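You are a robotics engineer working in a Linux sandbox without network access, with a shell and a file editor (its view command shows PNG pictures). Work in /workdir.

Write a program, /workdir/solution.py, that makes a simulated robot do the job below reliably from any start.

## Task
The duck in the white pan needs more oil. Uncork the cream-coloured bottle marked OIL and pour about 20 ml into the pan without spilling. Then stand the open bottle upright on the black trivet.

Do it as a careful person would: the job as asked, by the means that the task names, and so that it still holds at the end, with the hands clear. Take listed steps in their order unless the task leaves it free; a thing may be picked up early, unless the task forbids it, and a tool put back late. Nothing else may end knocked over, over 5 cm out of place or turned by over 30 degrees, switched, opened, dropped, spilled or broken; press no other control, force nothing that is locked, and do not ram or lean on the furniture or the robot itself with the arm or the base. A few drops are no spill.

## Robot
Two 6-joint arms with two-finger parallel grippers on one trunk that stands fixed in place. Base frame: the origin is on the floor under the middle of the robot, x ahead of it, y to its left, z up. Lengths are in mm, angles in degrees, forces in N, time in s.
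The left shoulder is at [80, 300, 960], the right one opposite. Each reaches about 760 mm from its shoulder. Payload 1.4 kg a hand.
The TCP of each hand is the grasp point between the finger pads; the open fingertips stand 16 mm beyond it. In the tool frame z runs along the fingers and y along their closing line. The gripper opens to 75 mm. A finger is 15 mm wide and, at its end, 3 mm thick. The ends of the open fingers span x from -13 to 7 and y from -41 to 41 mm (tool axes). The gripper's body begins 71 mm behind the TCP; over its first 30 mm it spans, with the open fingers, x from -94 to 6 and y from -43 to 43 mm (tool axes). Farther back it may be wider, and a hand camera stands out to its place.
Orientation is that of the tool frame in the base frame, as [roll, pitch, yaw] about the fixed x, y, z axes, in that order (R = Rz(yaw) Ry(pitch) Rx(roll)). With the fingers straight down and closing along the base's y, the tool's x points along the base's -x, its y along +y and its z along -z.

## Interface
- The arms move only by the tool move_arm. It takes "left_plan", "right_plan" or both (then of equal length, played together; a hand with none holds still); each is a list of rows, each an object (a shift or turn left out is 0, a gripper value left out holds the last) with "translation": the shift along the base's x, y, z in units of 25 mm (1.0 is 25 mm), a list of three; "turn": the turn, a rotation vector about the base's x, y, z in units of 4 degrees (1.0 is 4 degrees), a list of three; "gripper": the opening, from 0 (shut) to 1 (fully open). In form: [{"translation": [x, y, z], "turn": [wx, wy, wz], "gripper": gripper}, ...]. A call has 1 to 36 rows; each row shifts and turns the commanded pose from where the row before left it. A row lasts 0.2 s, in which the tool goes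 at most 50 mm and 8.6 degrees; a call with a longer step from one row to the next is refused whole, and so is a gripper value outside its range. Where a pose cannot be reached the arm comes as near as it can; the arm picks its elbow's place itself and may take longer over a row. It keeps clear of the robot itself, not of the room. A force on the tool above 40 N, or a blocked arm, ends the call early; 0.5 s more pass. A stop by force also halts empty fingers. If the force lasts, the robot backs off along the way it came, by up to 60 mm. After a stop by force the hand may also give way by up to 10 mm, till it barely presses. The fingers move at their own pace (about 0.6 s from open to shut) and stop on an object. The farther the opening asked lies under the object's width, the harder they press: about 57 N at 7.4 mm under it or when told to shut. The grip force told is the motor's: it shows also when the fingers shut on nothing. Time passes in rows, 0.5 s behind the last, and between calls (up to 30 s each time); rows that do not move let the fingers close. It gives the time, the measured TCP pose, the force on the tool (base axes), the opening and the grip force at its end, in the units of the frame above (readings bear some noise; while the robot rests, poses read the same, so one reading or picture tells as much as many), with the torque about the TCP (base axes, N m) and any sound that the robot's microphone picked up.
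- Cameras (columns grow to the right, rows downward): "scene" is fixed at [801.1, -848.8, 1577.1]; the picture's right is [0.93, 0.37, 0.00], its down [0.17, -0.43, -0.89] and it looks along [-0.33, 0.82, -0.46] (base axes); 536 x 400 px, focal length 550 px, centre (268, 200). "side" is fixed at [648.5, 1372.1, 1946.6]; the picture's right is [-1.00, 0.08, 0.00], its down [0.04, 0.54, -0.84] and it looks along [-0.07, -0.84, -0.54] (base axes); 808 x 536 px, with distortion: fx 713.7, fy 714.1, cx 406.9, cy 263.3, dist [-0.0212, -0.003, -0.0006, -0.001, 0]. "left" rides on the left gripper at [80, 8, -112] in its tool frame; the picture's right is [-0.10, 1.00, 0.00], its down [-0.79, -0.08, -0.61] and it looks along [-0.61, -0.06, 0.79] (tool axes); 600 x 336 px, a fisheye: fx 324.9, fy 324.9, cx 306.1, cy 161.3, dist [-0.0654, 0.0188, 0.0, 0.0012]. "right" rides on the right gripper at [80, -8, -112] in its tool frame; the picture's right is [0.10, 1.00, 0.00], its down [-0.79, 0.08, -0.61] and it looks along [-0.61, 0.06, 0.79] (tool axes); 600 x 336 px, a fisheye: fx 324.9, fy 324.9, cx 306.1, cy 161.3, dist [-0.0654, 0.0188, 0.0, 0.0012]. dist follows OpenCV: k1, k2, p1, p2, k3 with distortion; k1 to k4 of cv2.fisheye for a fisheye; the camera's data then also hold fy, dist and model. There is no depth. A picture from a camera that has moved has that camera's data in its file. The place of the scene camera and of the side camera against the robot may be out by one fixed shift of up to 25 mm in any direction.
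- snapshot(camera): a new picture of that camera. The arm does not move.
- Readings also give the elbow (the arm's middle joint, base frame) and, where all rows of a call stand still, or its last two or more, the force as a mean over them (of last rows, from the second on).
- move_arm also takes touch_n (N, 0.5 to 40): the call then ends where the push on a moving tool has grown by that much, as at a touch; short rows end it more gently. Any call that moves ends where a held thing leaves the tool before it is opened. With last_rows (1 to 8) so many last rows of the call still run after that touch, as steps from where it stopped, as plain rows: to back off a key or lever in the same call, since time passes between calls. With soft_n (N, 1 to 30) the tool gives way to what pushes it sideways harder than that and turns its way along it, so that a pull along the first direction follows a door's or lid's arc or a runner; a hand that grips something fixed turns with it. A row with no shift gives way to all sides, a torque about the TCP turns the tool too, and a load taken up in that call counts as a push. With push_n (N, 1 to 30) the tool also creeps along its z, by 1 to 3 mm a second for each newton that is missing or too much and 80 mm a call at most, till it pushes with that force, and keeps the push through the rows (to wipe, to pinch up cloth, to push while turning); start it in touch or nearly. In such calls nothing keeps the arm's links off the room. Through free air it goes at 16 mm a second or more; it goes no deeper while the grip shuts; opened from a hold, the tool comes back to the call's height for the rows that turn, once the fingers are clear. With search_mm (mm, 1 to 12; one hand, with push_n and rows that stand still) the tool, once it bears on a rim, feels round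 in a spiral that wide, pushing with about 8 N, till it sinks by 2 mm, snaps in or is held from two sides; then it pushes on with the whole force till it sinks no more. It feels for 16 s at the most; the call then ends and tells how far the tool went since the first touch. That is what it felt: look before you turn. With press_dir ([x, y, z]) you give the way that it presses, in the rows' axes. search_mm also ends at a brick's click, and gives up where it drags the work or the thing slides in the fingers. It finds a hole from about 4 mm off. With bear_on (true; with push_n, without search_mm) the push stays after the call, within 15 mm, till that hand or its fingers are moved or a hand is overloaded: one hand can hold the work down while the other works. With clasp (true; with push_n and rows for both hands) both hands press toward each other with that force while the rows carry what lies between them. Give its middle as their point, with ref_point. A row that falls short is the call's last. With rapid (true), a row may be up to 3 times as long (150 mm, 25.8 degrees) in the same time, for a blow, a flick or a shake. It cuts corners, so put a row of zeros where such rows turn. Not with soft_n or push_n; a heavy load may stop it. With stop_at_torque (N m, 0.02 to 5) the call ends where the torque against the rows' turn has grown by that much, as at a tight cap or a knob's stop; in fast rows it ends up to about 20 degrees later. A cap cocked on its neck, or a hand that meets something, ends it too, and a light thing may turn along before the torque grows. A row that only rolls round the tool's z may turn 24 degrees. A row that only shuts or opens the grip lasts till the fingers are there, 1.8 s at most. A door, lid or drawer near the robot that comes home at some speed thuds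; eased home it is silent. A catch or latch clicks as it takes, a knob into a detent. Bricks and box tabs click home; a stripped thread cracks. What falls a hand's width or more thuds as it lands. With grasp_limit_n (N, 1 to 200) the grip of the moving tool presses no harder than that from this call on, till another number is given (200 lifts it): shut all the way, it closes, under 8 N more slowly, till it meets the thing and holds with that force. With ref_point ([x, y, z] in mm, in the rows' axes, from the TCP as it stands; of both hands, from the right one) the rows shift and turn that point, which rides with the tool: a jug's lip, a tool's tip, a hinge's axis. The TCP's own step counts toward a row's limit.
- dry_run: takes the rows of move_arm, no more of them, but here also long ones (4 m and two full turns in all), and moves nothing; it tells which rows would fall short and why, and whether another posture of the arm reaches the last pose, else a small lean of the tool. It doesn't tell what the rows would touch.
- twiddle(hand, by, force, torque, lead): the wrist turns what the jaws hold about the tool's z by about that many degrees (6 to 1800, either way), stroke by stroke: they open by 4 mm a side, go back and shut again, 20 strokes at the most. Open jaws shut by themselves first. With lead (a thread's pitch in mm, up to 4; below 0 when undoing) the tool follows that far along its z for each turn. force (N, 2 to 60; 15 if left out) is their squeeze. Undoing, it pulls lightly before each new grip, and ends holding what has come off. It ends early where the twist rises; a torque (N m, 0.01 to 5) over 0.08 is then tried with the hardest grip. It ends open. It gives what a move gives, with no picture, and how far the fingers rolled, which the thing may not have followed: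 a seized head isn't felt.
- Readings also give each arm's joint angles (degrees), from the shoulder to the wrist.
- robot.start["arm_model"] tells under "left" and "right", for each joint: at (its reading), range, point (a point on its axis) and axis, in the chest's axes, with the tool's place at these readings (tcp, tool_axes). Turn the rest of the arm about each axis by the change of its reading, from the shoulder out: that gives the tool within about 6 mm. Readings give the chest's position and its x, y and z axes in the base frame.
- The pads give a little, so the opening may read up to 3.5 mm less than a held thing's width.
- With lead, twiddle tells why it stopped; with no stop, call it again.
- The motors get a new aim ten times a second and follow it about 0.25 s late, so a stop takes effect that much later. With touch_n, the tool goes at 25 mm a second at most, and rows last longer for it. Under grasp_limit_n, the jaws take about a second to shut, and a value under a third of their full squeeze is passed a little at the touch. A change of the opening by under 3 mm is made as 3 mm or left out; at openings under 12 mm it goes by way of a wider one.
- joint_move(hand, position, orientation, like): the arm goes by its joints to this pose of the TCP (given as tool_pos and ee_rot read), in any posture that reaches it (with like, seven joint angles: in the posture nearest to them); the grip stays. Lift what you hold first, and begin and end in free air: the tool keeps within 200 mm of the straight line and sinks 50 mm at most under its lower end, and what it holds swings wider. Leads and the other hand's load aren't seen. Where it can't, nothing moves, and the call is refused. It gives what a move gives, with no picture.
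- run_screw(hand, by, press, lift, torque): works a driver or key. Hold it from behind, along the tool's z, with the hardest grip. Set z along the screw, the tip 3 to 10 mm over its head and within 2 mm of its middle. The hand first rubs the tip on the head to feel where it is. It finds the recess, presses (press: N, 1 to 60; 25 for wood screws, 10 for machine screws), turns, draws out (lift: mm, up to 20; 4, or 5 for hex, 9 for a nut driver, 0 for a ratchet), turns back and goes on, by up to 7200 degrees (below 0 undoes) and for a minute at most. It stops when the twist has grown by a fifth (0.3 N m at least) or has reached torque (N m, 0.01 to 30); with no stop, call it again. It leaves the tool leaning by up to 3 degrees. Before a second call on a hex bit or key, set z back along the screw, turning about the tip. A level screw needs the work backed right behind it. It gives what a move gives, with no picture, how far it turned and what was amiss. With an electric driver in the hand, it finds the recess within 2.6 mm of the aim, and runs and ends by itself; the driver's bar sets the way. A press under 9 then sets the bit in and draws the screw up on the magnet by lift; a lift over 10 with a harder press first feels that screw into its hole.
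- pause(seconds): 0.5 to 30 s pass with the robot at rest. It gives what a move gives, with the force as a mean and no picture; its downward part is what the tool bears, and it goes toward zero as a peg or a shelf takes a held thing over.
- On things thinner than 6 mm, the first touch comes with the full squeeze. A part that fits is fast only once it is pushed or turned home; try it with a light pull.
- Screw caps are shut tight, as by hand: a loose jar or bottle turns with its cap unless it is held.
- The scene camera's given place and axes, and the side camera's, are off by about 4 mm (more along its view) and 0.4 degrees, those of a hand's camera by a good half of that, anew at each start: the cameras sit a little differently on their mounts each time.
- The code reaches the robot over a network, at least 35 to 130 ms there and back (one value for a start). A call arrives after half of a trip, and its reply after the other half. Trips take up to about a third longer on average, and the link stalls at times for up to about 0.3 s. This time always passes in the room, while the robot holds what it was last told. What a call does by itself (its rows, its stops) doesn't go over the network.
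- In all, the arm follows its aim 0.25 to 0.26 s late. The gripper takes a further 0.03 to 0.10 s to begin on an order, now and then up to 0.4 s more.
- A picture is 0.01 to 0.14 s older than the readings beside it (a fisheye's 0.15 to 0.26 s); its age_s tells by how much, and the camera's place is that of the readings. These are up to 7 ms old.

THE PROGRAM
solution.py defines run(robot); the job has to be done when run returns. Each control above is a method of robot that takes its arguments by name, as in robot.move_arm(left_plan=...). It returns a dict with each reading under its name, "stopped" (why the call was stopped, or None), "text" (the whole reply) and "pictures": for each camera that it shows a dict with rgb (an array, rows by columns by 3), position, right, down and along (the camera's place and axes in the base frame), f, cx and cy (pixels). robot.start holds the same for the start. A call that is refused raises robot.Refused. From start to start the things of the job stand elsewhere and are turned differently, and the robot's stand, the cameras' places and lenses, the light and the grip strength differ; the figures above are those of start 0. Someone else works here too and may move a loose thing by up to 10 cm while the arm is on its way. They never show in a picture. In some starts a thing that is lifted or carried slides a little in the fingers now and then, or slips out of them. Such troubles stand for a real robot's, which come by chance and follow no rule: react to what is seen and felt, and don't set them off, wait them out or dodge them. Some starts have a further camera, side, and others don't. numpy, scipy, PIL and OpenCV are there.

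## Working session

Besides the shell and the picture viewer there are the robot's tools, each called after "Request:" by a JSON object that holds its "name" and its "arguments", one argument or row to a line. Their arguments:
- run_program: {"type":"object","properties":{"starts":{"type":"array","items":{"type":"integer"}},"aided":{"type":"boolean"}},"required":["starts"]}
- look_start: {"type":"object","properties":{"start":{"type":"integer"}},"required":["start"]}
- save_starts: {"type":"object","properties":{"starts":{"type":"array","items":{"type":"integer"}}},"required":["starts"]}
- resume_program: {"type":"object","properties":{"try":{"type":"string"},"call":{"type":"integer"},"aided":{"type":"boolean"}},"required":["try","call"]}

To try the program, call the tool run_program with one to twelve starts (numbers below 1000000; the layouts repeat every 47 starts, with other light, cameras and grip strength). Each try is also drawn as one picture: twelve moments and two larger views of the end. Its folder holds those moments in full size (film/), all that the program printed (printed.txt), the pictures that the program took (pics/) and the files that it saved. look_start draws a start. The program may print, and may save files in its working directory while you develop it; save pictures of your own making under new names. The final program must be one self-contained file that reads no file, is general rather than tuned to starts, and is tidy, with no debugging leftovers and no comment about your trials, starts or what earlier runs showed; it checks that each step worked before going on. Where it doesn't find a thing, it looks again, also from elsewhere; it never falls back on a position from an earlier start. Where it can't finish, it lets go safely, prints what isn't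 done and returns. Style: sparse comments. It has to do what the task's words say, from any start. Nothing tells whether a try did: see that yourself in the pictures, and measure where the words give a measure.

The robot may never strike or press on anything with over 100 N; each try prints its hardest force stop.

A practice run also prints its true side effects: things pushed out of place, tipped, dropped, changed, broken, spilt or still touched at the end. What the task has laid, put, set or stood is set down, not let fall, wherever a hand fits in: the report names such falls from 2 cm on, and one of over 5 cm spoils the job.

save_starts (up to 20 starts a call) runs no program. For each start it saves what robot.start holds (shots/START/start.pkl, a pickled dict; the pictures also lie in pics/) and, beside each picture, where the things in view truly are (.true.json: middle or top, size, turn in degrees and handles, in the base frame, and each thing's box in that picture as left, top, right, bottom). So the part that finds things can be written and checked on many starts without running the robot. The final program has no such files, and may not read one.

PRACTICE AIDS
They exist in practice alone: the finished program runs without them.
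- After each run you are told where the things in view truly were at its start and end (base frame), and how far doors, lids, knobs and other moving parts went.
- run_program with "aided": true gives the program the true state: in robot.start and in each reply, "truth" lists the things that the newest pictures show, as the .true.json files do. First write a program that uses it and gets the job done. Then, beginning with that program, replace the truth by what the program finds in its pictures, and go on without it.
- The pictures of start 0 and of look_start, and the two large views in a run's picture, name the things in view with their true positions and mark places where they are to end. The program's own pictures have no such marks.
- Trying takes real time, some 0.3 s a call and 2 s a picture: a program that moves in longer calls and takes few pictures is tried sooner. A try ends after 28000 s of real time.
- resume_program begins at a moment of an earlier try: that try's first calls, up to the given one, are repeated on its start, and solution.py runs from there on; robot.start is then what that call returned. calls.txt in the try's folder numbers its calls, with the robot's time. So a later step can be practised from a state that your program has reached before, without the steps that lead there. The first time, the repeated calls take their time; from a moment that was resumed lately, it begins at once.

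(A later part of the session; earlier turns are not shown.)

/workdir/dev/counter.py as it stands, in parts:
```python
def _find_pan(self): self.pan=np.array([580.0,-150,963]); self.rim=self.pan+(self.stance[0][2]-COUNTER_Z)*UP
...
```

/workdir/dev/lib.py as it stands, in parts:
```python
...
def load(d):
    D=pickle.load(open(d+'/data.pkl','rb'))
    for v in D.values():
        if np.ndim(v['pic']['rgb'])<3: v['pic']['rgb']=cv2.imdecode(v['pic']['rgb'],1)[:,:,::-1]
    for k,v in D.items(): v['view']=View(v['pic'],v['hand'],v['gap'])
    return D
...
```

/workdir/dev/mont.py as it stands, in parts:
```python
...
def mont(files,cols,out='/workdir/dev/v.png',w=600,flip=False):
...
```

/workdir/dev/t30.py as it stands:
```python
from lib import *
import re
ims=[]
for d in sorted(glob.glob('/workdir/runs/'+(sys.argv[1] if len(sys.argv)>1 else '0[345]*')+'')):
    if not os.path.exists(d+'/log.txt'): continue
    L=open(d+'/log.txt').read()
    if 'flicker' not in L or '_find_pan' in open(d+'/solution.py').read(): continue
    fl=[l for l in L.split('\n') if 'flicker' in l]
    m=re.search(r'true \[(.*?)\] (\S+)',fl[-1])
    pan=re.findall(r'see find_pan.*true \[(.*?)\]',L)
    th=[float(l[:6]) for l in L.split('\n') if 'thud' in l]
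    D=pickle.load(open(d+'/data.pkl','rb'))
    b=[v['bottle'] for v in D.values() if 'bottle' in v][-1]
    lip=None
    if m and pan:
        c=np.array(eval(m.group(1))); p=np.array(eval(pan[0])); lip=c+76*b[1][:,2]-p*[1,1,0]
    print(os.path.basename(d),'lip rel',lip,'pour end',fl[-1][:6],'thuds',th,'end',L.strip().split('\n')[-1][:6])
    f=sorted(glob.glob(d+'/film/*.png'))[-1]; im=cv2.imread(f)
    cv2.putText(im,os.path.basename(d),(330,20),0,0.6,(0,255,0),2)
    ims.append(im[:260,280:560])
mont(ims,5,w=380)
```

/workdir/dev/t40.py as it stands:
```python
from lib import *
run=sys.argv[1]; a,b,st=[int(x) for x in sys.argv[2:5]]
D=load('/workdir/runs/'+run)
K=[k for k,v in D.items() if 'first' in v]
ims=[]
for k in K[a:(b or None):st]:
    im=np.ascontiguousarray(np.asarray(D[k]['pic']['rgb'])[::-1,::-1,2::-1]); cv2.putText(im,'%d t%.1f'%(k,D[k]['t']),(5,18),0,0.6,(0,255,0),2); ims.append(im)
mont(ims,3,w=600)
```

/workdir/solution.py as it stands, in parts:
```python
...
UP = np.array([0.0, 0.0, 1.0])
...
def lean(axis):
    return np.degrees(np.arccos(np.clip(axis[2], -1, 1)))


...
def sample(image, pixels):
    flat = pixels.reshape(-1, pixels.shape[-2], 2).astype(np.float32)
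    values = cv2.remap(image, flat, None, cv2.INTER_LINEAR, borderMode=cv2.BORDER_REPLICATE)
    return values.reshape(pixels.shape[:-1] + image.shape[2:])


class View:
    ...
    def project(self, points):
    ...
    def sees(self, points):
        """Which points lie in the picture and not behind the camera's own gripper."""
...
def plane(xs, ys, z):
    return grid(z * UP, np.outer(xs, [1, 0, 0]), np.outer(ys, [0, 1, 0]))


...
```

View /workdir/dev/v.png

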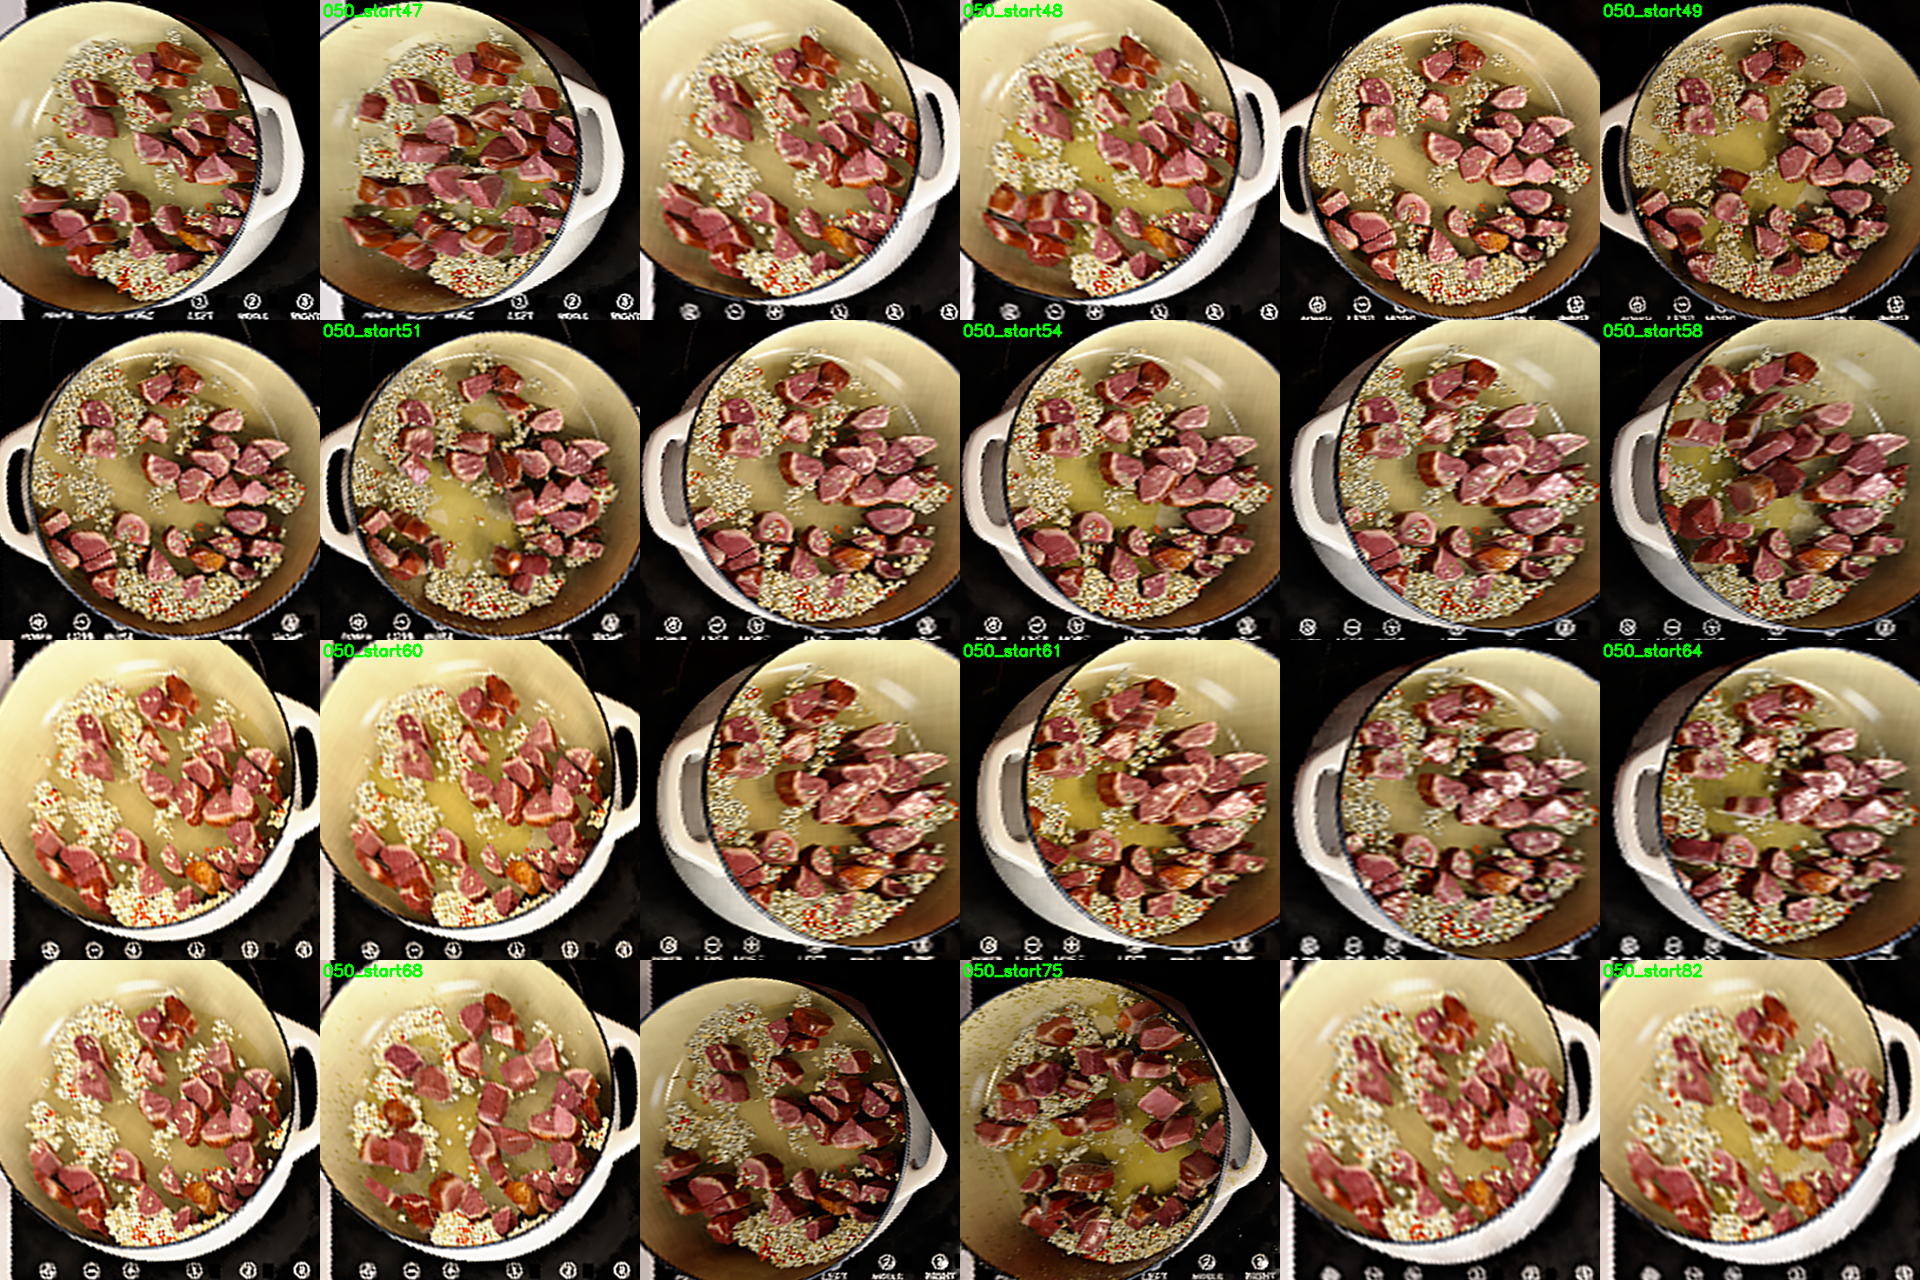

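```bash
cd /workdir; ls -ld --time-style=full-iso runs/050_*/log.txt runs/048_*/log.txt | awk '{print $7,$9}' | cut -c1-8,19-; grep flicker runs/050_start75/log.txt | sed 's/^ *\([0-9.]*\) .*flicker \([0-9]*\).* tilt \([0-9.]*\) \(\[[0-9, ]*\]\)\( true \[.*\] \([0-9]*\) read\)\?.*/\2@\3\4\6/' | tr -d ' ' | tr '\n' ' '; echo; grep "measure_held\|held_well" runs/050_start75/log.txt | cut -c1-160; sed -n '/def dose/,/no oil came/p' runs/036_start21/solution.py; sed -n '/def dose/,/no oil came/p' runs/041_start15/solution.py; cd dev; python t40.py 050_start75 60 300 20
```

```text
11:51:05 runs/048_start33/log.txt
11:53:45 runs/048_start34/log.txt
11:57:52 runs/048_start35/log.txt
11:53:12 runs/048_start36/log.txt
11:59:47 runs/048_start37/log.txt
11:51:18 runs/048_start38/log.txt
12:55:34 runs/050_start47/log.txt
12:49:25 runs/050_start48/log.txt
12:51:08 runs/050_start49/log.txt
12:53:44 runs/050_start51/log.txt
12:48:47 runs/050_start54/log.txt
12:55:25 runs/050_start58/log.txt
12:48:56 runs/050_start60/log.txt
12:50:36 runs/050_start61/log.txt
12:49:52 runs/050_start64/log.txt
12:55:14 runs/050_start68/log.txt
13:40:40 runs/050_start75/log.txt
12:39:16 runs/050_start82/log.txt
32@72.0[4,4,3,4]73 37@72.2[3,3,3,4]73 42@72.9[3,4,3,3]74 47@72.9[4,3,4,3]74 52@73.5[4,4,4,4]75 57@74.2[3,3,4,4]75 62@74.8[4,3,4,4]76 67@74.8[4,4,3,4]76 72@75.4[3,4,4,4]77 77@76.0[4,4,4,3]77 82@76.7[3,7,4,4]78 87@77.0[10,6,6,3]78 92@77.3[12,7,4,4]79 97@78.0[3,4,4,4]79 102@78.2[4,4,4,4]79 107@78.8[4,4,7,4]80 112@79.5[3,4,3,3]81 117@79.8[4,4,5,4]81 122@80.4[4,4,4,3]82 127@80.4[4,4,4,4]82 132@81.1[4,3,4,6]82 137@81.7[3,4,4,4]83 142@82.4[4,4,7,9]83 147@82.6[3,3,4,4]84 152@83.2[9,4,3,5]84 157@83.5[4,4,4,4]85 162@84.2[4,3,3,3]85 167@84.3[4,4,5,4]85 172@85.0[4,4,3,4]86 177@85.3[4,3,4,3]86 182@85.9[3,4,5,3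]87 187@85.9[4,4,4,4]87 192@86.9[4,4,4,8]88 197@87.1[12,10,40,39]88 202@89.8[3,4,7,4]91 207@89.8[10,3,6,5]91 212@90.2[9,5,4,3]91 217@91.0[4,4,3,6]92 222@91.2[17,8,18,4]92 227@91.2[8,3,4,4]92 232@91.8[3,4,3,3]93 237@92.2[4,5,4,4]93 242@92.7[3,4,4,4]94 247@93.0[3,3,17,14]94 252@93.0[5,4,4,4]94 257@93.8[4,9,10,4]95 262@94.2[10,6,3,4]95 267@94.7[4,5,4,4]96 272@95.2[6,4,4,20]96 277@95.5[5,19,22,9]96 282@95.5[8,5,6,4]96 287@96.2[8,4,5,4]97 292@96.6[8,8,4,4]98 297@96.9[4,5,4,3]98 302@97.4[15,20,5,5]98 307@97.4[12,11,4,6]98 312@100.3[8,10,10,7]101 317@100.3[10,7,6,6]101 322@100.7[4,5,9,5]102 327@101.2[8,26,40,28]102 332@103.4[6,24,20,7]104 337@103.4[7,8,19,17]104 
  27.1   see measure_held 8 right (0.442 <[79.5 -0.9 24.5] z[-55.9  -0.2] h178>) true [455.0, 108.0, 976.0] 42.0 0
  57.5   see measure_held 16 right (0.443 <[79.9 -0.  27.4] z[-55.7  -0.6] h178>) true [458.0, 106.0, 976.0] 37.0 0
 143.9 > held_well 11
 143.9   see measure_held 23 right (0.441 <[73.2 -0.7 26.4] z[-55.7  -0.3] h176>) true [434.0, -180.0, 1074.0] 38.0 2
 143.9 < held_well True
 147.9 > held_well 11
 147.9   see measure_held 26 right (0.427 <[71.6  0.1 27.2] z[-55.7  -0.2] h177>) true [734.0, -168.0, 1089.0] 8.0 4
 147.9 < held_well True
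 154.9 > held_well 11
 154.9   see measure_held 29 right (0.560 <[71.4 -1.7 28.5] z[-55.5  -0.1] h176>) true [734.0, -162.0, 1043.0] 28.0 70
 154.9 < held_well True
 161.4 > held_well 11
 161.4   see measure_held 31 right (0.538 <[70.6 -1.4 28.1] z[-55.5  -0.2] h174>) true [722.0, -43.0, 1041.0] 33.0 73
 161.4 < held_well True
 299.6   see measure_held 342 right (0.416 <[74.5 -0.2 27.1] z[-55.7  -0.2] h173>) true [737.0, -124.0, 1091.0] 7.0 6
 304.2   see measure_held 344 right (0.326 <[69.7 -0.5 26.6] z[-55.4  -0.1] h173>) true [438.0, 295.0, 1087.0] 56.0 1
    def dose(self):
        """Tip the bottle little by little till oil shows, then to the angle beyond the first drops that lets out the dose."""
        arms, tilts, stirs = self.arms, [self.tilt()], [0.0]
        while self.tilt() < 105:
            stir, quiet = self.watch(), max(2.2, np.median(stirs))
            tilts.append(self.tilt())
            if np.median(stir) > 4 * quiet:
                dripping = np.cumprod(ramp(np.array(stirs[:-4:-1]) / quiet, 1.5, 2.2))
                full = tilts[-1] - dripping @ np.diff(tilts)[:-4:-1] + DOSE_TILT * arms.gap("right")
                self.roll(full - self.tilt())
                begun = arms.reading["t"]
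                if full - self.tilt() > 0.2:
                    self.roll(full - self.tilt())
                if np.median(self.watch()) > 3 * quiet:
                    self.poured = True
                    arms.wait(0.5)
                    arms.wait(max(0.5, begun + DOSE_TIME - arms.reading["t"]))
                    return
            stirs.append(np.mean(stir))
            self.roll(0.5)
        raise Trouble("no oil came")
    def dose(self):
        """Tip the bottle little by little till oil shows, then to the angle beyond the first drops that lets out the dose."""
        arms, tilts, stirs = self.arms, [self.tilt()], [0.0]
        while self.tilt() < 105:
            stir, quiet = self.watch(), max(2.2, np.median(stirs))
            tilts.append(self.tilt())
            if np.median(stir) > 4 * quiet:
                dripping = np.cumprod(ramp(np.array(stirs[:-4:-1]) / quiet, 1.5, 2.2))
                full = tilts[-1] - dripping @ np.diff(tilts)[:-4:-1] + DOSE_TILT * arms.gap("right")
                self.roll(full - self.tilt())
                begun = arms.reading["t"]
                if full - self.tilt() > 0.2:
                    self.roll(full - self.tilt())
                if np.median(self.watch()) > 3 * quiet:
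                    self.poured = True
                    arms.wait(0.5)
                    arms.wait(max(0.5, begun + DOSE_TIME - arms.reading["t"]))
                    return
            stirs.append(np.mean(stir))
            self.roll(0.5)
        raise Trouble("no oil came")
```

View /workdir/dev/v.png

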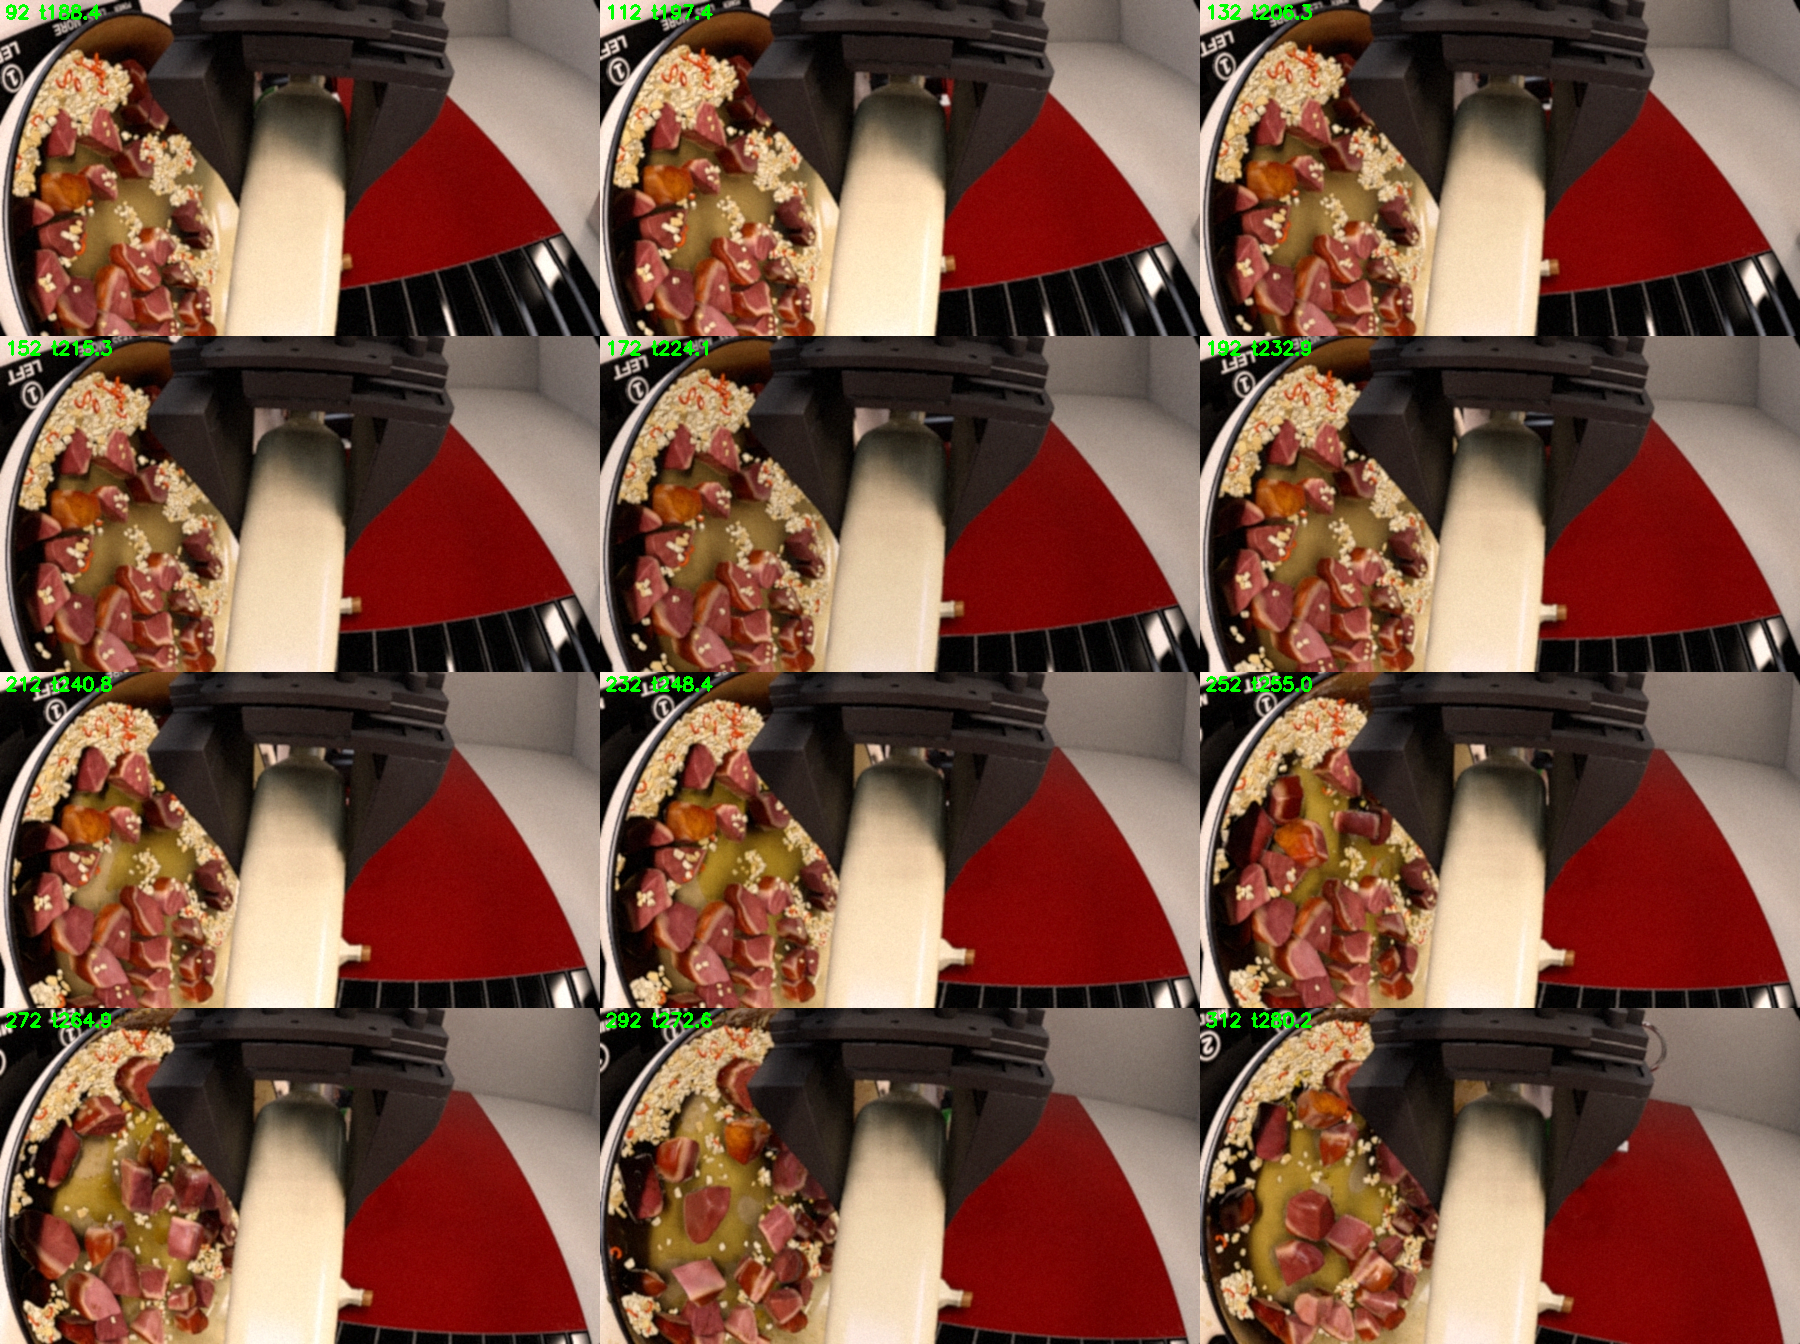

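```bash
cd /workdir/dev; grep -n "glob.glob" t30.py t43.py; sed -i "s#or '_find_pan' in open#or 'def _find_pan(' in open#" t30.py t43.py; python t30.py '050_*'; python t43.py '050_*' | grep -v '^\[' | cut -c1-200; python t43.py > /dev/null
```

```text
t30.py:4:for d in sorted(glob.glob('/workdir/runs/'+(sys.argv[1] if len(sys.argv)>1 else '0[345]*')+'')):
t30.py:18:    f=sorted(glob.glob(d+'/film/*.png'))[-1]; im=cv2.imread(f)
t43.py:4:for d in sorted(glob.glob('/workdir/runs/'+(sys.argv[1] if len(sys.argv)>1 else '0[345]*')+'')):
050_start47 lip rel [ -96.    20.4 1047.3] pour end  266.8 thuds [297.3] end  297.3
050_start48 lip rel [ -40.2   88.5 1026.9] pour end  160.7 thuds [] end  192.2
050_start49 lip rel [ -95.6   17.4 1041.8] pour end  164.4 thuds [] end  195.1
050_start51 lip rel [ -94.6   22.3 1032.8] pour end  157.6 thuds [] end  188.0
050_start54 lip rel [-104.5   17.7 1051.4] pour end  161.5 thuds [] end  192.7
050_start58 lip rel [ -18.7   87.1 1022.8] pour end  196.1 thuds [] end  230.1
050_start60 lip rel [ -27.3   85.8 1027.6] pour end  227.8 thuds [] end  258.2
050_start61 lip rel [ -17.5   91.9 1032.9] pour end  154.7 thuds [] end  185.9
050_start64 lip rel [ -20.9   83.5 1030.9] pour end  178.0 thuds [] end  208.6
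050_start68 lip rel [ -39.8   79.2 1026.7] pour end  184.5 thuds [] end  215.9
050_start75 lip rel [ -94.2   30.7 1019.4] pour end  287.8 thuds [262.7, 264.9, 267.0, 272.6, 295.5, 299.6, 304.2, 306.4, 307.6, 308.9, 310.5, 311.3, 318.9] end  319.8
050_start82 lip rel [ -98.    22.8 1038.9] pour end  147.5 thuds [] end  176.2
050_start47 watch 209.8 266.8 dose end ['274.3']
     277.9 220 13 [(-88, -81, 921, -97, 0), (-80, -49, 919, 96, 159), (-53, -33, 920, 81, 6), (-68, -16, 927, -64, 94)]
     277.9 221 13 [(-87, -80, 921, -98, 4), (-79, -48, 922, 129, 115), (-53, -31, 919, 79, 12), (-66, -16, 926, -172, 91)]
050_start48 watch 106.0 160.7 dose end ['168.3']
     176.1 183 6 [(-87, 69, 924, -135, 0), (-67, 65, 920, -113, 0), (-41, 104, 920, 58, 90), (-50, 60, 926, 177, 97)]
     192.2 186 6 [(-87, 69, 924, -135, 0), (-67, 65, 920, -113, 0), (-41, 104, 920, 58, 90)]
050_start49 watch 97.2 164.4 dose end ['170.9']
     174.6 186 13 [(-103, -22, 921, 171, 134)]
     178.6 188 8 [(-103, 66, 925, -103, 13), (-79, 76, 925, 32, 91), (-103, -22, 921, 171, 134), (-78, -5, 921, -71, 8)]
050_start51 watch 102.8 157.6 dose end ['165.2']
     168.8 180 12 [(-79, -47, 923, -126, 0), (-83, -20, 931, 174, 111)]
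     168.8 181 12 [(-79, -47, 923, -126, 0), (-79, -23, 922, 62, 97)]
050_start54 watch 111.5 161.5 dose end ['169.1']
050_start58 watch 144.8 196.1 dose end ['203.6']
     211.3 195 6 [(-26, 104, 919, 144, 90), (-36, 70, 922, -10, 175)]
     216.5 196 6 [(-90, 64, 924, -119, 0), (-66, 56, 920, -105, 0), (-36, 69, 922, -11, 175), (-5, 116, 927, -109, 32)]
050_start60 watch 174.0 227.8 dose end ['234.4']
050_start61 watch 108.4 154.7 dose end ['162.3']
     170.0 161 6 [(-73, 103, 924, -94, 1), (-81, 64, 920, -95, 0), (-58, 91, 926, 45, 89), (-19, 101, 920, 137, 85)]
     173.2 162 5 [(-73, 103, 924, -94, 1), (-81, 64, 920, -95, 0), (-58, 91, 926, 45, 89), (-19, 100, 920, 138, 84)]
050_start64 watch 130.6 178.0 dose end ['185.6']
     193.6 171 6 [(-80, 66, 920, -85, 0), (-49, 71, 925, -106, 91)]
050_start68 watch 114.2 184.5 dose end ['191.2']
     184.5 186 13 [(-49, 69, 925, -30, 7)]
     184.5 187 13 [(-44, 63, 924, -34, 3)]
050_start75 watch 161.4 287.8 dose end ['295.5']
     255.0 247 13 [(-72, -47, 925, -57, 89), (-62, -13, 922, -97, 20), (-94, -33, 923, 170, 95), (-60, -63, 920, -100, 0), (-86, -73, 921, -72, 94), (-49, 31, 928, -61, 93)]
     255.0 248 13 [(-70, -48, 926, -56, 92), (-67, -12, 924, -105, 21), (-93, -35, 924, 155, 82), (-57, -63, 920, -103, 1), (-55, 33, 930, -69, 90), (-86, -73, 922, -72, 91)]
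050_start82 watch 101.5 147.5 dose end ['154.0']
```

```bash
cd /workdir/dev; cat > mkp.py <<'E'
# cache rectified pan views of all watches of real pours
from lib import *
import re
os.makedirs('pc',exist_ok=True)
for d in sorted(glob.glob('/workdir/runs/'+sys.argv[1])):
    if not os.path.exists(d+'/log.txt'): continue
    L=open(d+'/log.txt').read(); name=os.path.basename(d)
    if 'flicker' not in L or 'def _find_pan(' in open(d+'/solution.py').read() or os.path.exists('pc/'+name+'.pkl'): continue
    D=load(d)
    rim=[c[2] for v in D.values() for c in v['calls'] if c[0]=='measure_rim']
    pans=[c[2][1] for v in D.values() for c in v['calls'] if c[0]=='find_pan' and c[2][0]>0.45]
    rim=rim[-1][1] if rim and rim[-1][0]>0.35 else np.mean(pans,0)+15*UP
    s=np.arange(120,-121,-2.0); pts=rim-54*UP+plane(s,s,0)
    K=[k for k,v in D.items() if 'first' in v]
    out=[]
    for k in K:
        v=D[k]['view']; out.append(dict(k=k,first=D[k]['first'],t=D[k]['t'],tilt=lean(D[k]['bottle'][1][:,2]),im=sample(v.rgb,v.project(pts)).astype(np.float16),seen=v.sees(pts)))
    fl={int(m.group(1)):eval(m.group(2)) for m in re.finditer(r'flicker (\d+) .*?tilt [\d.]+ (\[[\d, ]*\])',L)}
    pickle.dump((out,fl),open('pc/'+name+'.pkl','wb')); print(name,len(out),flush=True)
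E
timeout 570 python mkp.py '0[345]*' | tr '\n' ' '
```

```text
032_start0 148 032_start11 136 032_start6 120 034_start15 120 034_start7 125 036_start10 155 036_start15 160 036_start18 160 036_start21 180 041_start10 235 041_start15 165 041_start19 225 041_start20 170 042_start10 175 042_start19 155 042_start20 155 042_start22 165 046_start10 185 046_start20 160 046_start25 220 046_start31 215 046_start4 170 046_start8 150 048_start33 130 048_start34 160 048_start35 150 048_start36 190 048_start37 205 048_start38 165 050_start47 165 050_start48 160 050_start49 165 050_start51 160 050_start54 155 050_start58 165 050_start60 130 050_start61 135 050_start64 145 050_start68 170 050_start75 310 050_start82 135 
```

```bash
cd /workdir/dev; cat > t48.py <<'E'
from lib import *
def yel(f):
    r,g,b=np.moveaxis(np.log(f['im'].astype(np.float32)+8),-1,0)
    return (r+g)/2-b
s=np.arange(120,-121,-2.0); RR=np.hypot(*np.meshgrid(s,s))
def rise(a,b,sig=3):
    m=a['seen']&b['seen']&(RR<100)
    d=yel(b)-yel(a); d=d-np.median(d[m])
    w=gaussian_filter(m*1.0,sig); d=gaussian_filter(d*m,sig)
    return d
if __name__=='__main__':
  ims=[]
  for f in sorted(glob.glob('pc/'+sys.argv[1]+'.pkl')):
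    F,fl=pickle.load(open(f,'rb'))
    firsts=sorted(set(x['first'] for x in F)); W=[[x for x in F if x['first']==k][-1] for k in firsts]
    sc=[rise(a,b).max()*100 for a,b in zip(W,W[1:])]
    i=int(np.argmax(np.array(sc)>6)) 
    print(f[3:-4],'pre max %.1f'%max(sc[:i] or [0]),' '.join('%.1f:%.0f(%d)'%(W[j+1]['tilt'],sc[j],np.median(fl.get(W[j+1]['first'],[0]))) for j in range(max(i-3,0),min(i+4,len(sc)))))
    im=np.clip(W[i+1]['im'].astype(np.float32)[:,:,::-1]*110/W[i+1]['im'].astype(np.float32).mean(),0,255).astype(np.uint8)*W[i+1]['seen'][...,None]
    ims+=[im.astype(np.uint8),cv2.applyColorMap(np.clip(128+rise(W[i],W[i+1])*600,0,255).astype(np.uint8),cv2.COLORMAP_JET)]
  mont(ims,12,w=160)
E
python t48.py '*'
```

```text
032_start0 pre max 0.0 73.1:7(4) 73.5:4(2) 73.8:5(2) 74.2:6(2)
032_start11 pre max 0.0 74.5:12(2) 74.8:9(2) 75.2:6(2) 75.6:6(2)
032_start6 pre max 3.8 75.2:4(2) 75.5:9(2) 75.8:8(2) 76.1:5(2) 76.6:4(2)
034_start15 pre max 0.0 76.5:9(3) 76.9:7(1) 77.2:8(2) 77.7:8(2)
034_start7 pre max 0.0 80.0:7(0) 80.5:7(1) 81.0:8(1) 81.4:6(0)
036_start10 pre max 0.0 77.7:12(1) 78.2:7(1) 78.6:9(1) 79.1:7(1)
036_start15 pre max 0.0 75.0:13(2) 75.6:6(4) 75.6:10(2) 76.3:8(2)
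036_start18 pre max 0.0 74.7:10(0) 75.0:8(1) 75.1:8(0) 76.0:9(0)
036_start21 pre max 1.7 75.0:2(1) 75.4:9(2) 75.5:6(1) 76.2:10(1) 76.7:7(1)
041_start10 pre max 0.0 75.3:8(1) 75.4:10(1) 75.5:12(2) 75.6:6(1)
041_start15 pre max 0.0 73.1:9(2) 73.3:7(2) 73.6:14(2) 74.3:8(2)
041_start19 pre max 0.0 74.1:8(0) 74.4:6(0) 75.1:11(0) 75.2:5(0)
041_start20 pre max 5.6 76.4:6(1) 77.1:7(2) 77.4:5(2) 77.9:7(2) 78.5:5(2)
042_start10 pre max 0.0 77.2:11(3) 77.3:16(3) 77.7:21(3) 77.9:8(3)
042_start19 pre max 0.0 73.9:12(2) 74.3:5(3) 74.8:6(3) 75.5:8(2)
042_start20 pre max 5.3 79.3:5(3) 79.6:4(3) 80.4:4(3) 80.4:7(3) 81.2:7(3) 81.7:6(3) 82.0:3(3)
042_start22 pre max 5.7 70.5:6(2) 71.0:7(2) 71.4:13(3) 71.9:5(2) 72.3:4(2)
046_start10 pre max 0.0 77.5:9(3) 77.8:4(3) 78.0:6(3) 78.5:3(3)
046_start20 pre max 5.2 78.6:5(3) 78.7:4(3) 79.0:3(4) 79.7:9(3) 80.3:4(3) 80.5:5(2) 81.3:7(3)
046_start25 pre max 6.0 73.1:4(3) 73.6:6(3) 73.7:4(3) 74.4:8(3) 74.7:5(4) 75.3:6(3) 75.7:6(3)
046_start31 pre max 5.1 72.5:3(3) 73.2:5(3) 73.4:7(2) 73.8:5(2) 74.2:5(2) 74.9:5(3)
046_start4 pre max 0.0 75.6:8(3) 75.8:9(3) 76.3:4(3) 76.8:5(3)
046_start8 pre max 0.0 76.5:7(2) 76.7:6(4) 76.7:2(2) 76.9:7(2)
048_start33 pre max 6.0 78.6:3(3) 78.6:1(1) 79.0:3(2) 79.5:6(1) 79.8:5(2) 80.4:7(2) 80.8:4(2)
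048_start34 pre max 5.0 75.2:3(3) 76.1:3(2) 76.6:3(2) 77.0:9(2) 77.3:5(2) 77.7:4(2) 78.3:4(2)
048_start35 pre max 0.0 78.7:11(4) 79.2:6(3) 79.6:7(4) 80.1:4(3)
048_start36 pre max 3.1 72.4:3(1) 72.6:9(4) 72.6:1(1) 73.0:5(1) 73.6:4(1)
048_start37 pre max 5.5 71.6:2(3) 72.1:2(4) 72.6:5(3) 73.1:9(3) 73.8:9(4) 73.9:9(3) 74.6:2(4)
048_start38 pre max 5.7 73.9:3(5) 75.9:4(2) 75.9:3(3) 76.5:6(2) 77.1:4(1) 77.2:4(1) 77.8:6(1)
050_start47 pre max 4.8 73.3:5(3) 73.6:8(3) 74.0:5(3) 74.5:6(3) 74.9:5(3)
050_start48 pre max 6.0 84.4:3(3) 84.6:2(3) 84.9:3(3) 85.6:18(39) 88.6:59(46) 88.6:16(57)
050_start49 pre max 0.0 77.9:7(2) 78.2:5(2) 78.7:7(2) 78.8:7(2)
050_start51 pre max 4.8 74.3:4(2) 74.7:5(4) 74.7:4(2) 75.4:7(2) 75.4:3(2) 76.2:5(3) 76.9:5(3)
050_start54 pre max 5.5 78.9:4(2) 79.2:6(2) 79.6:4(2) 80.1:10(2) 80.5:7(2) 81.3:4(2) 81.6:3(2)
050_start58 pre max 5.4 84.1:2(1) 84.7:5(1) 85.1:2(1) 85.6:7(2) 86.1:7(1) 86.6:3(1) 87.0:4(1)
050_start60 pre max 5.4 85.9:3(1) 86.3:3(2) 86.7:2(1) 87.3:18(21) 90.3:50(36) 90.3:18(55)
050_start61 pre max 5.2 81.0:4(2) 81.7:3(2) 82.0:2(2) 82.5:8(2) 83.1:5(2) 83.3:3(2) 83.9:7(2)
050_start64 pre max 5.7 78.7:2(2) 79.2:3(3) 79.8:4(2) 79.8:6(2) 80.5:4(2) 81.1:2(2) 81.6:3(2)
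050_start68 pre max 4.9 82.9:4(2) 83.5:2(2) 84.1:5(2) 84.5:6(2) 85.1:3(2) 85.6:3(2) 86.1:3(2)
050_start75 pre max 5.2 72.2:5(3) 72.9:6(3) 72.9:4(3) 73.5:6(4) 74.2:7(3)
050_start82 pre max 3.2 78.1:3(2) 78.5:10(1) 78.8:5(2) 79.4:4(1) 79.9:10(1)
```

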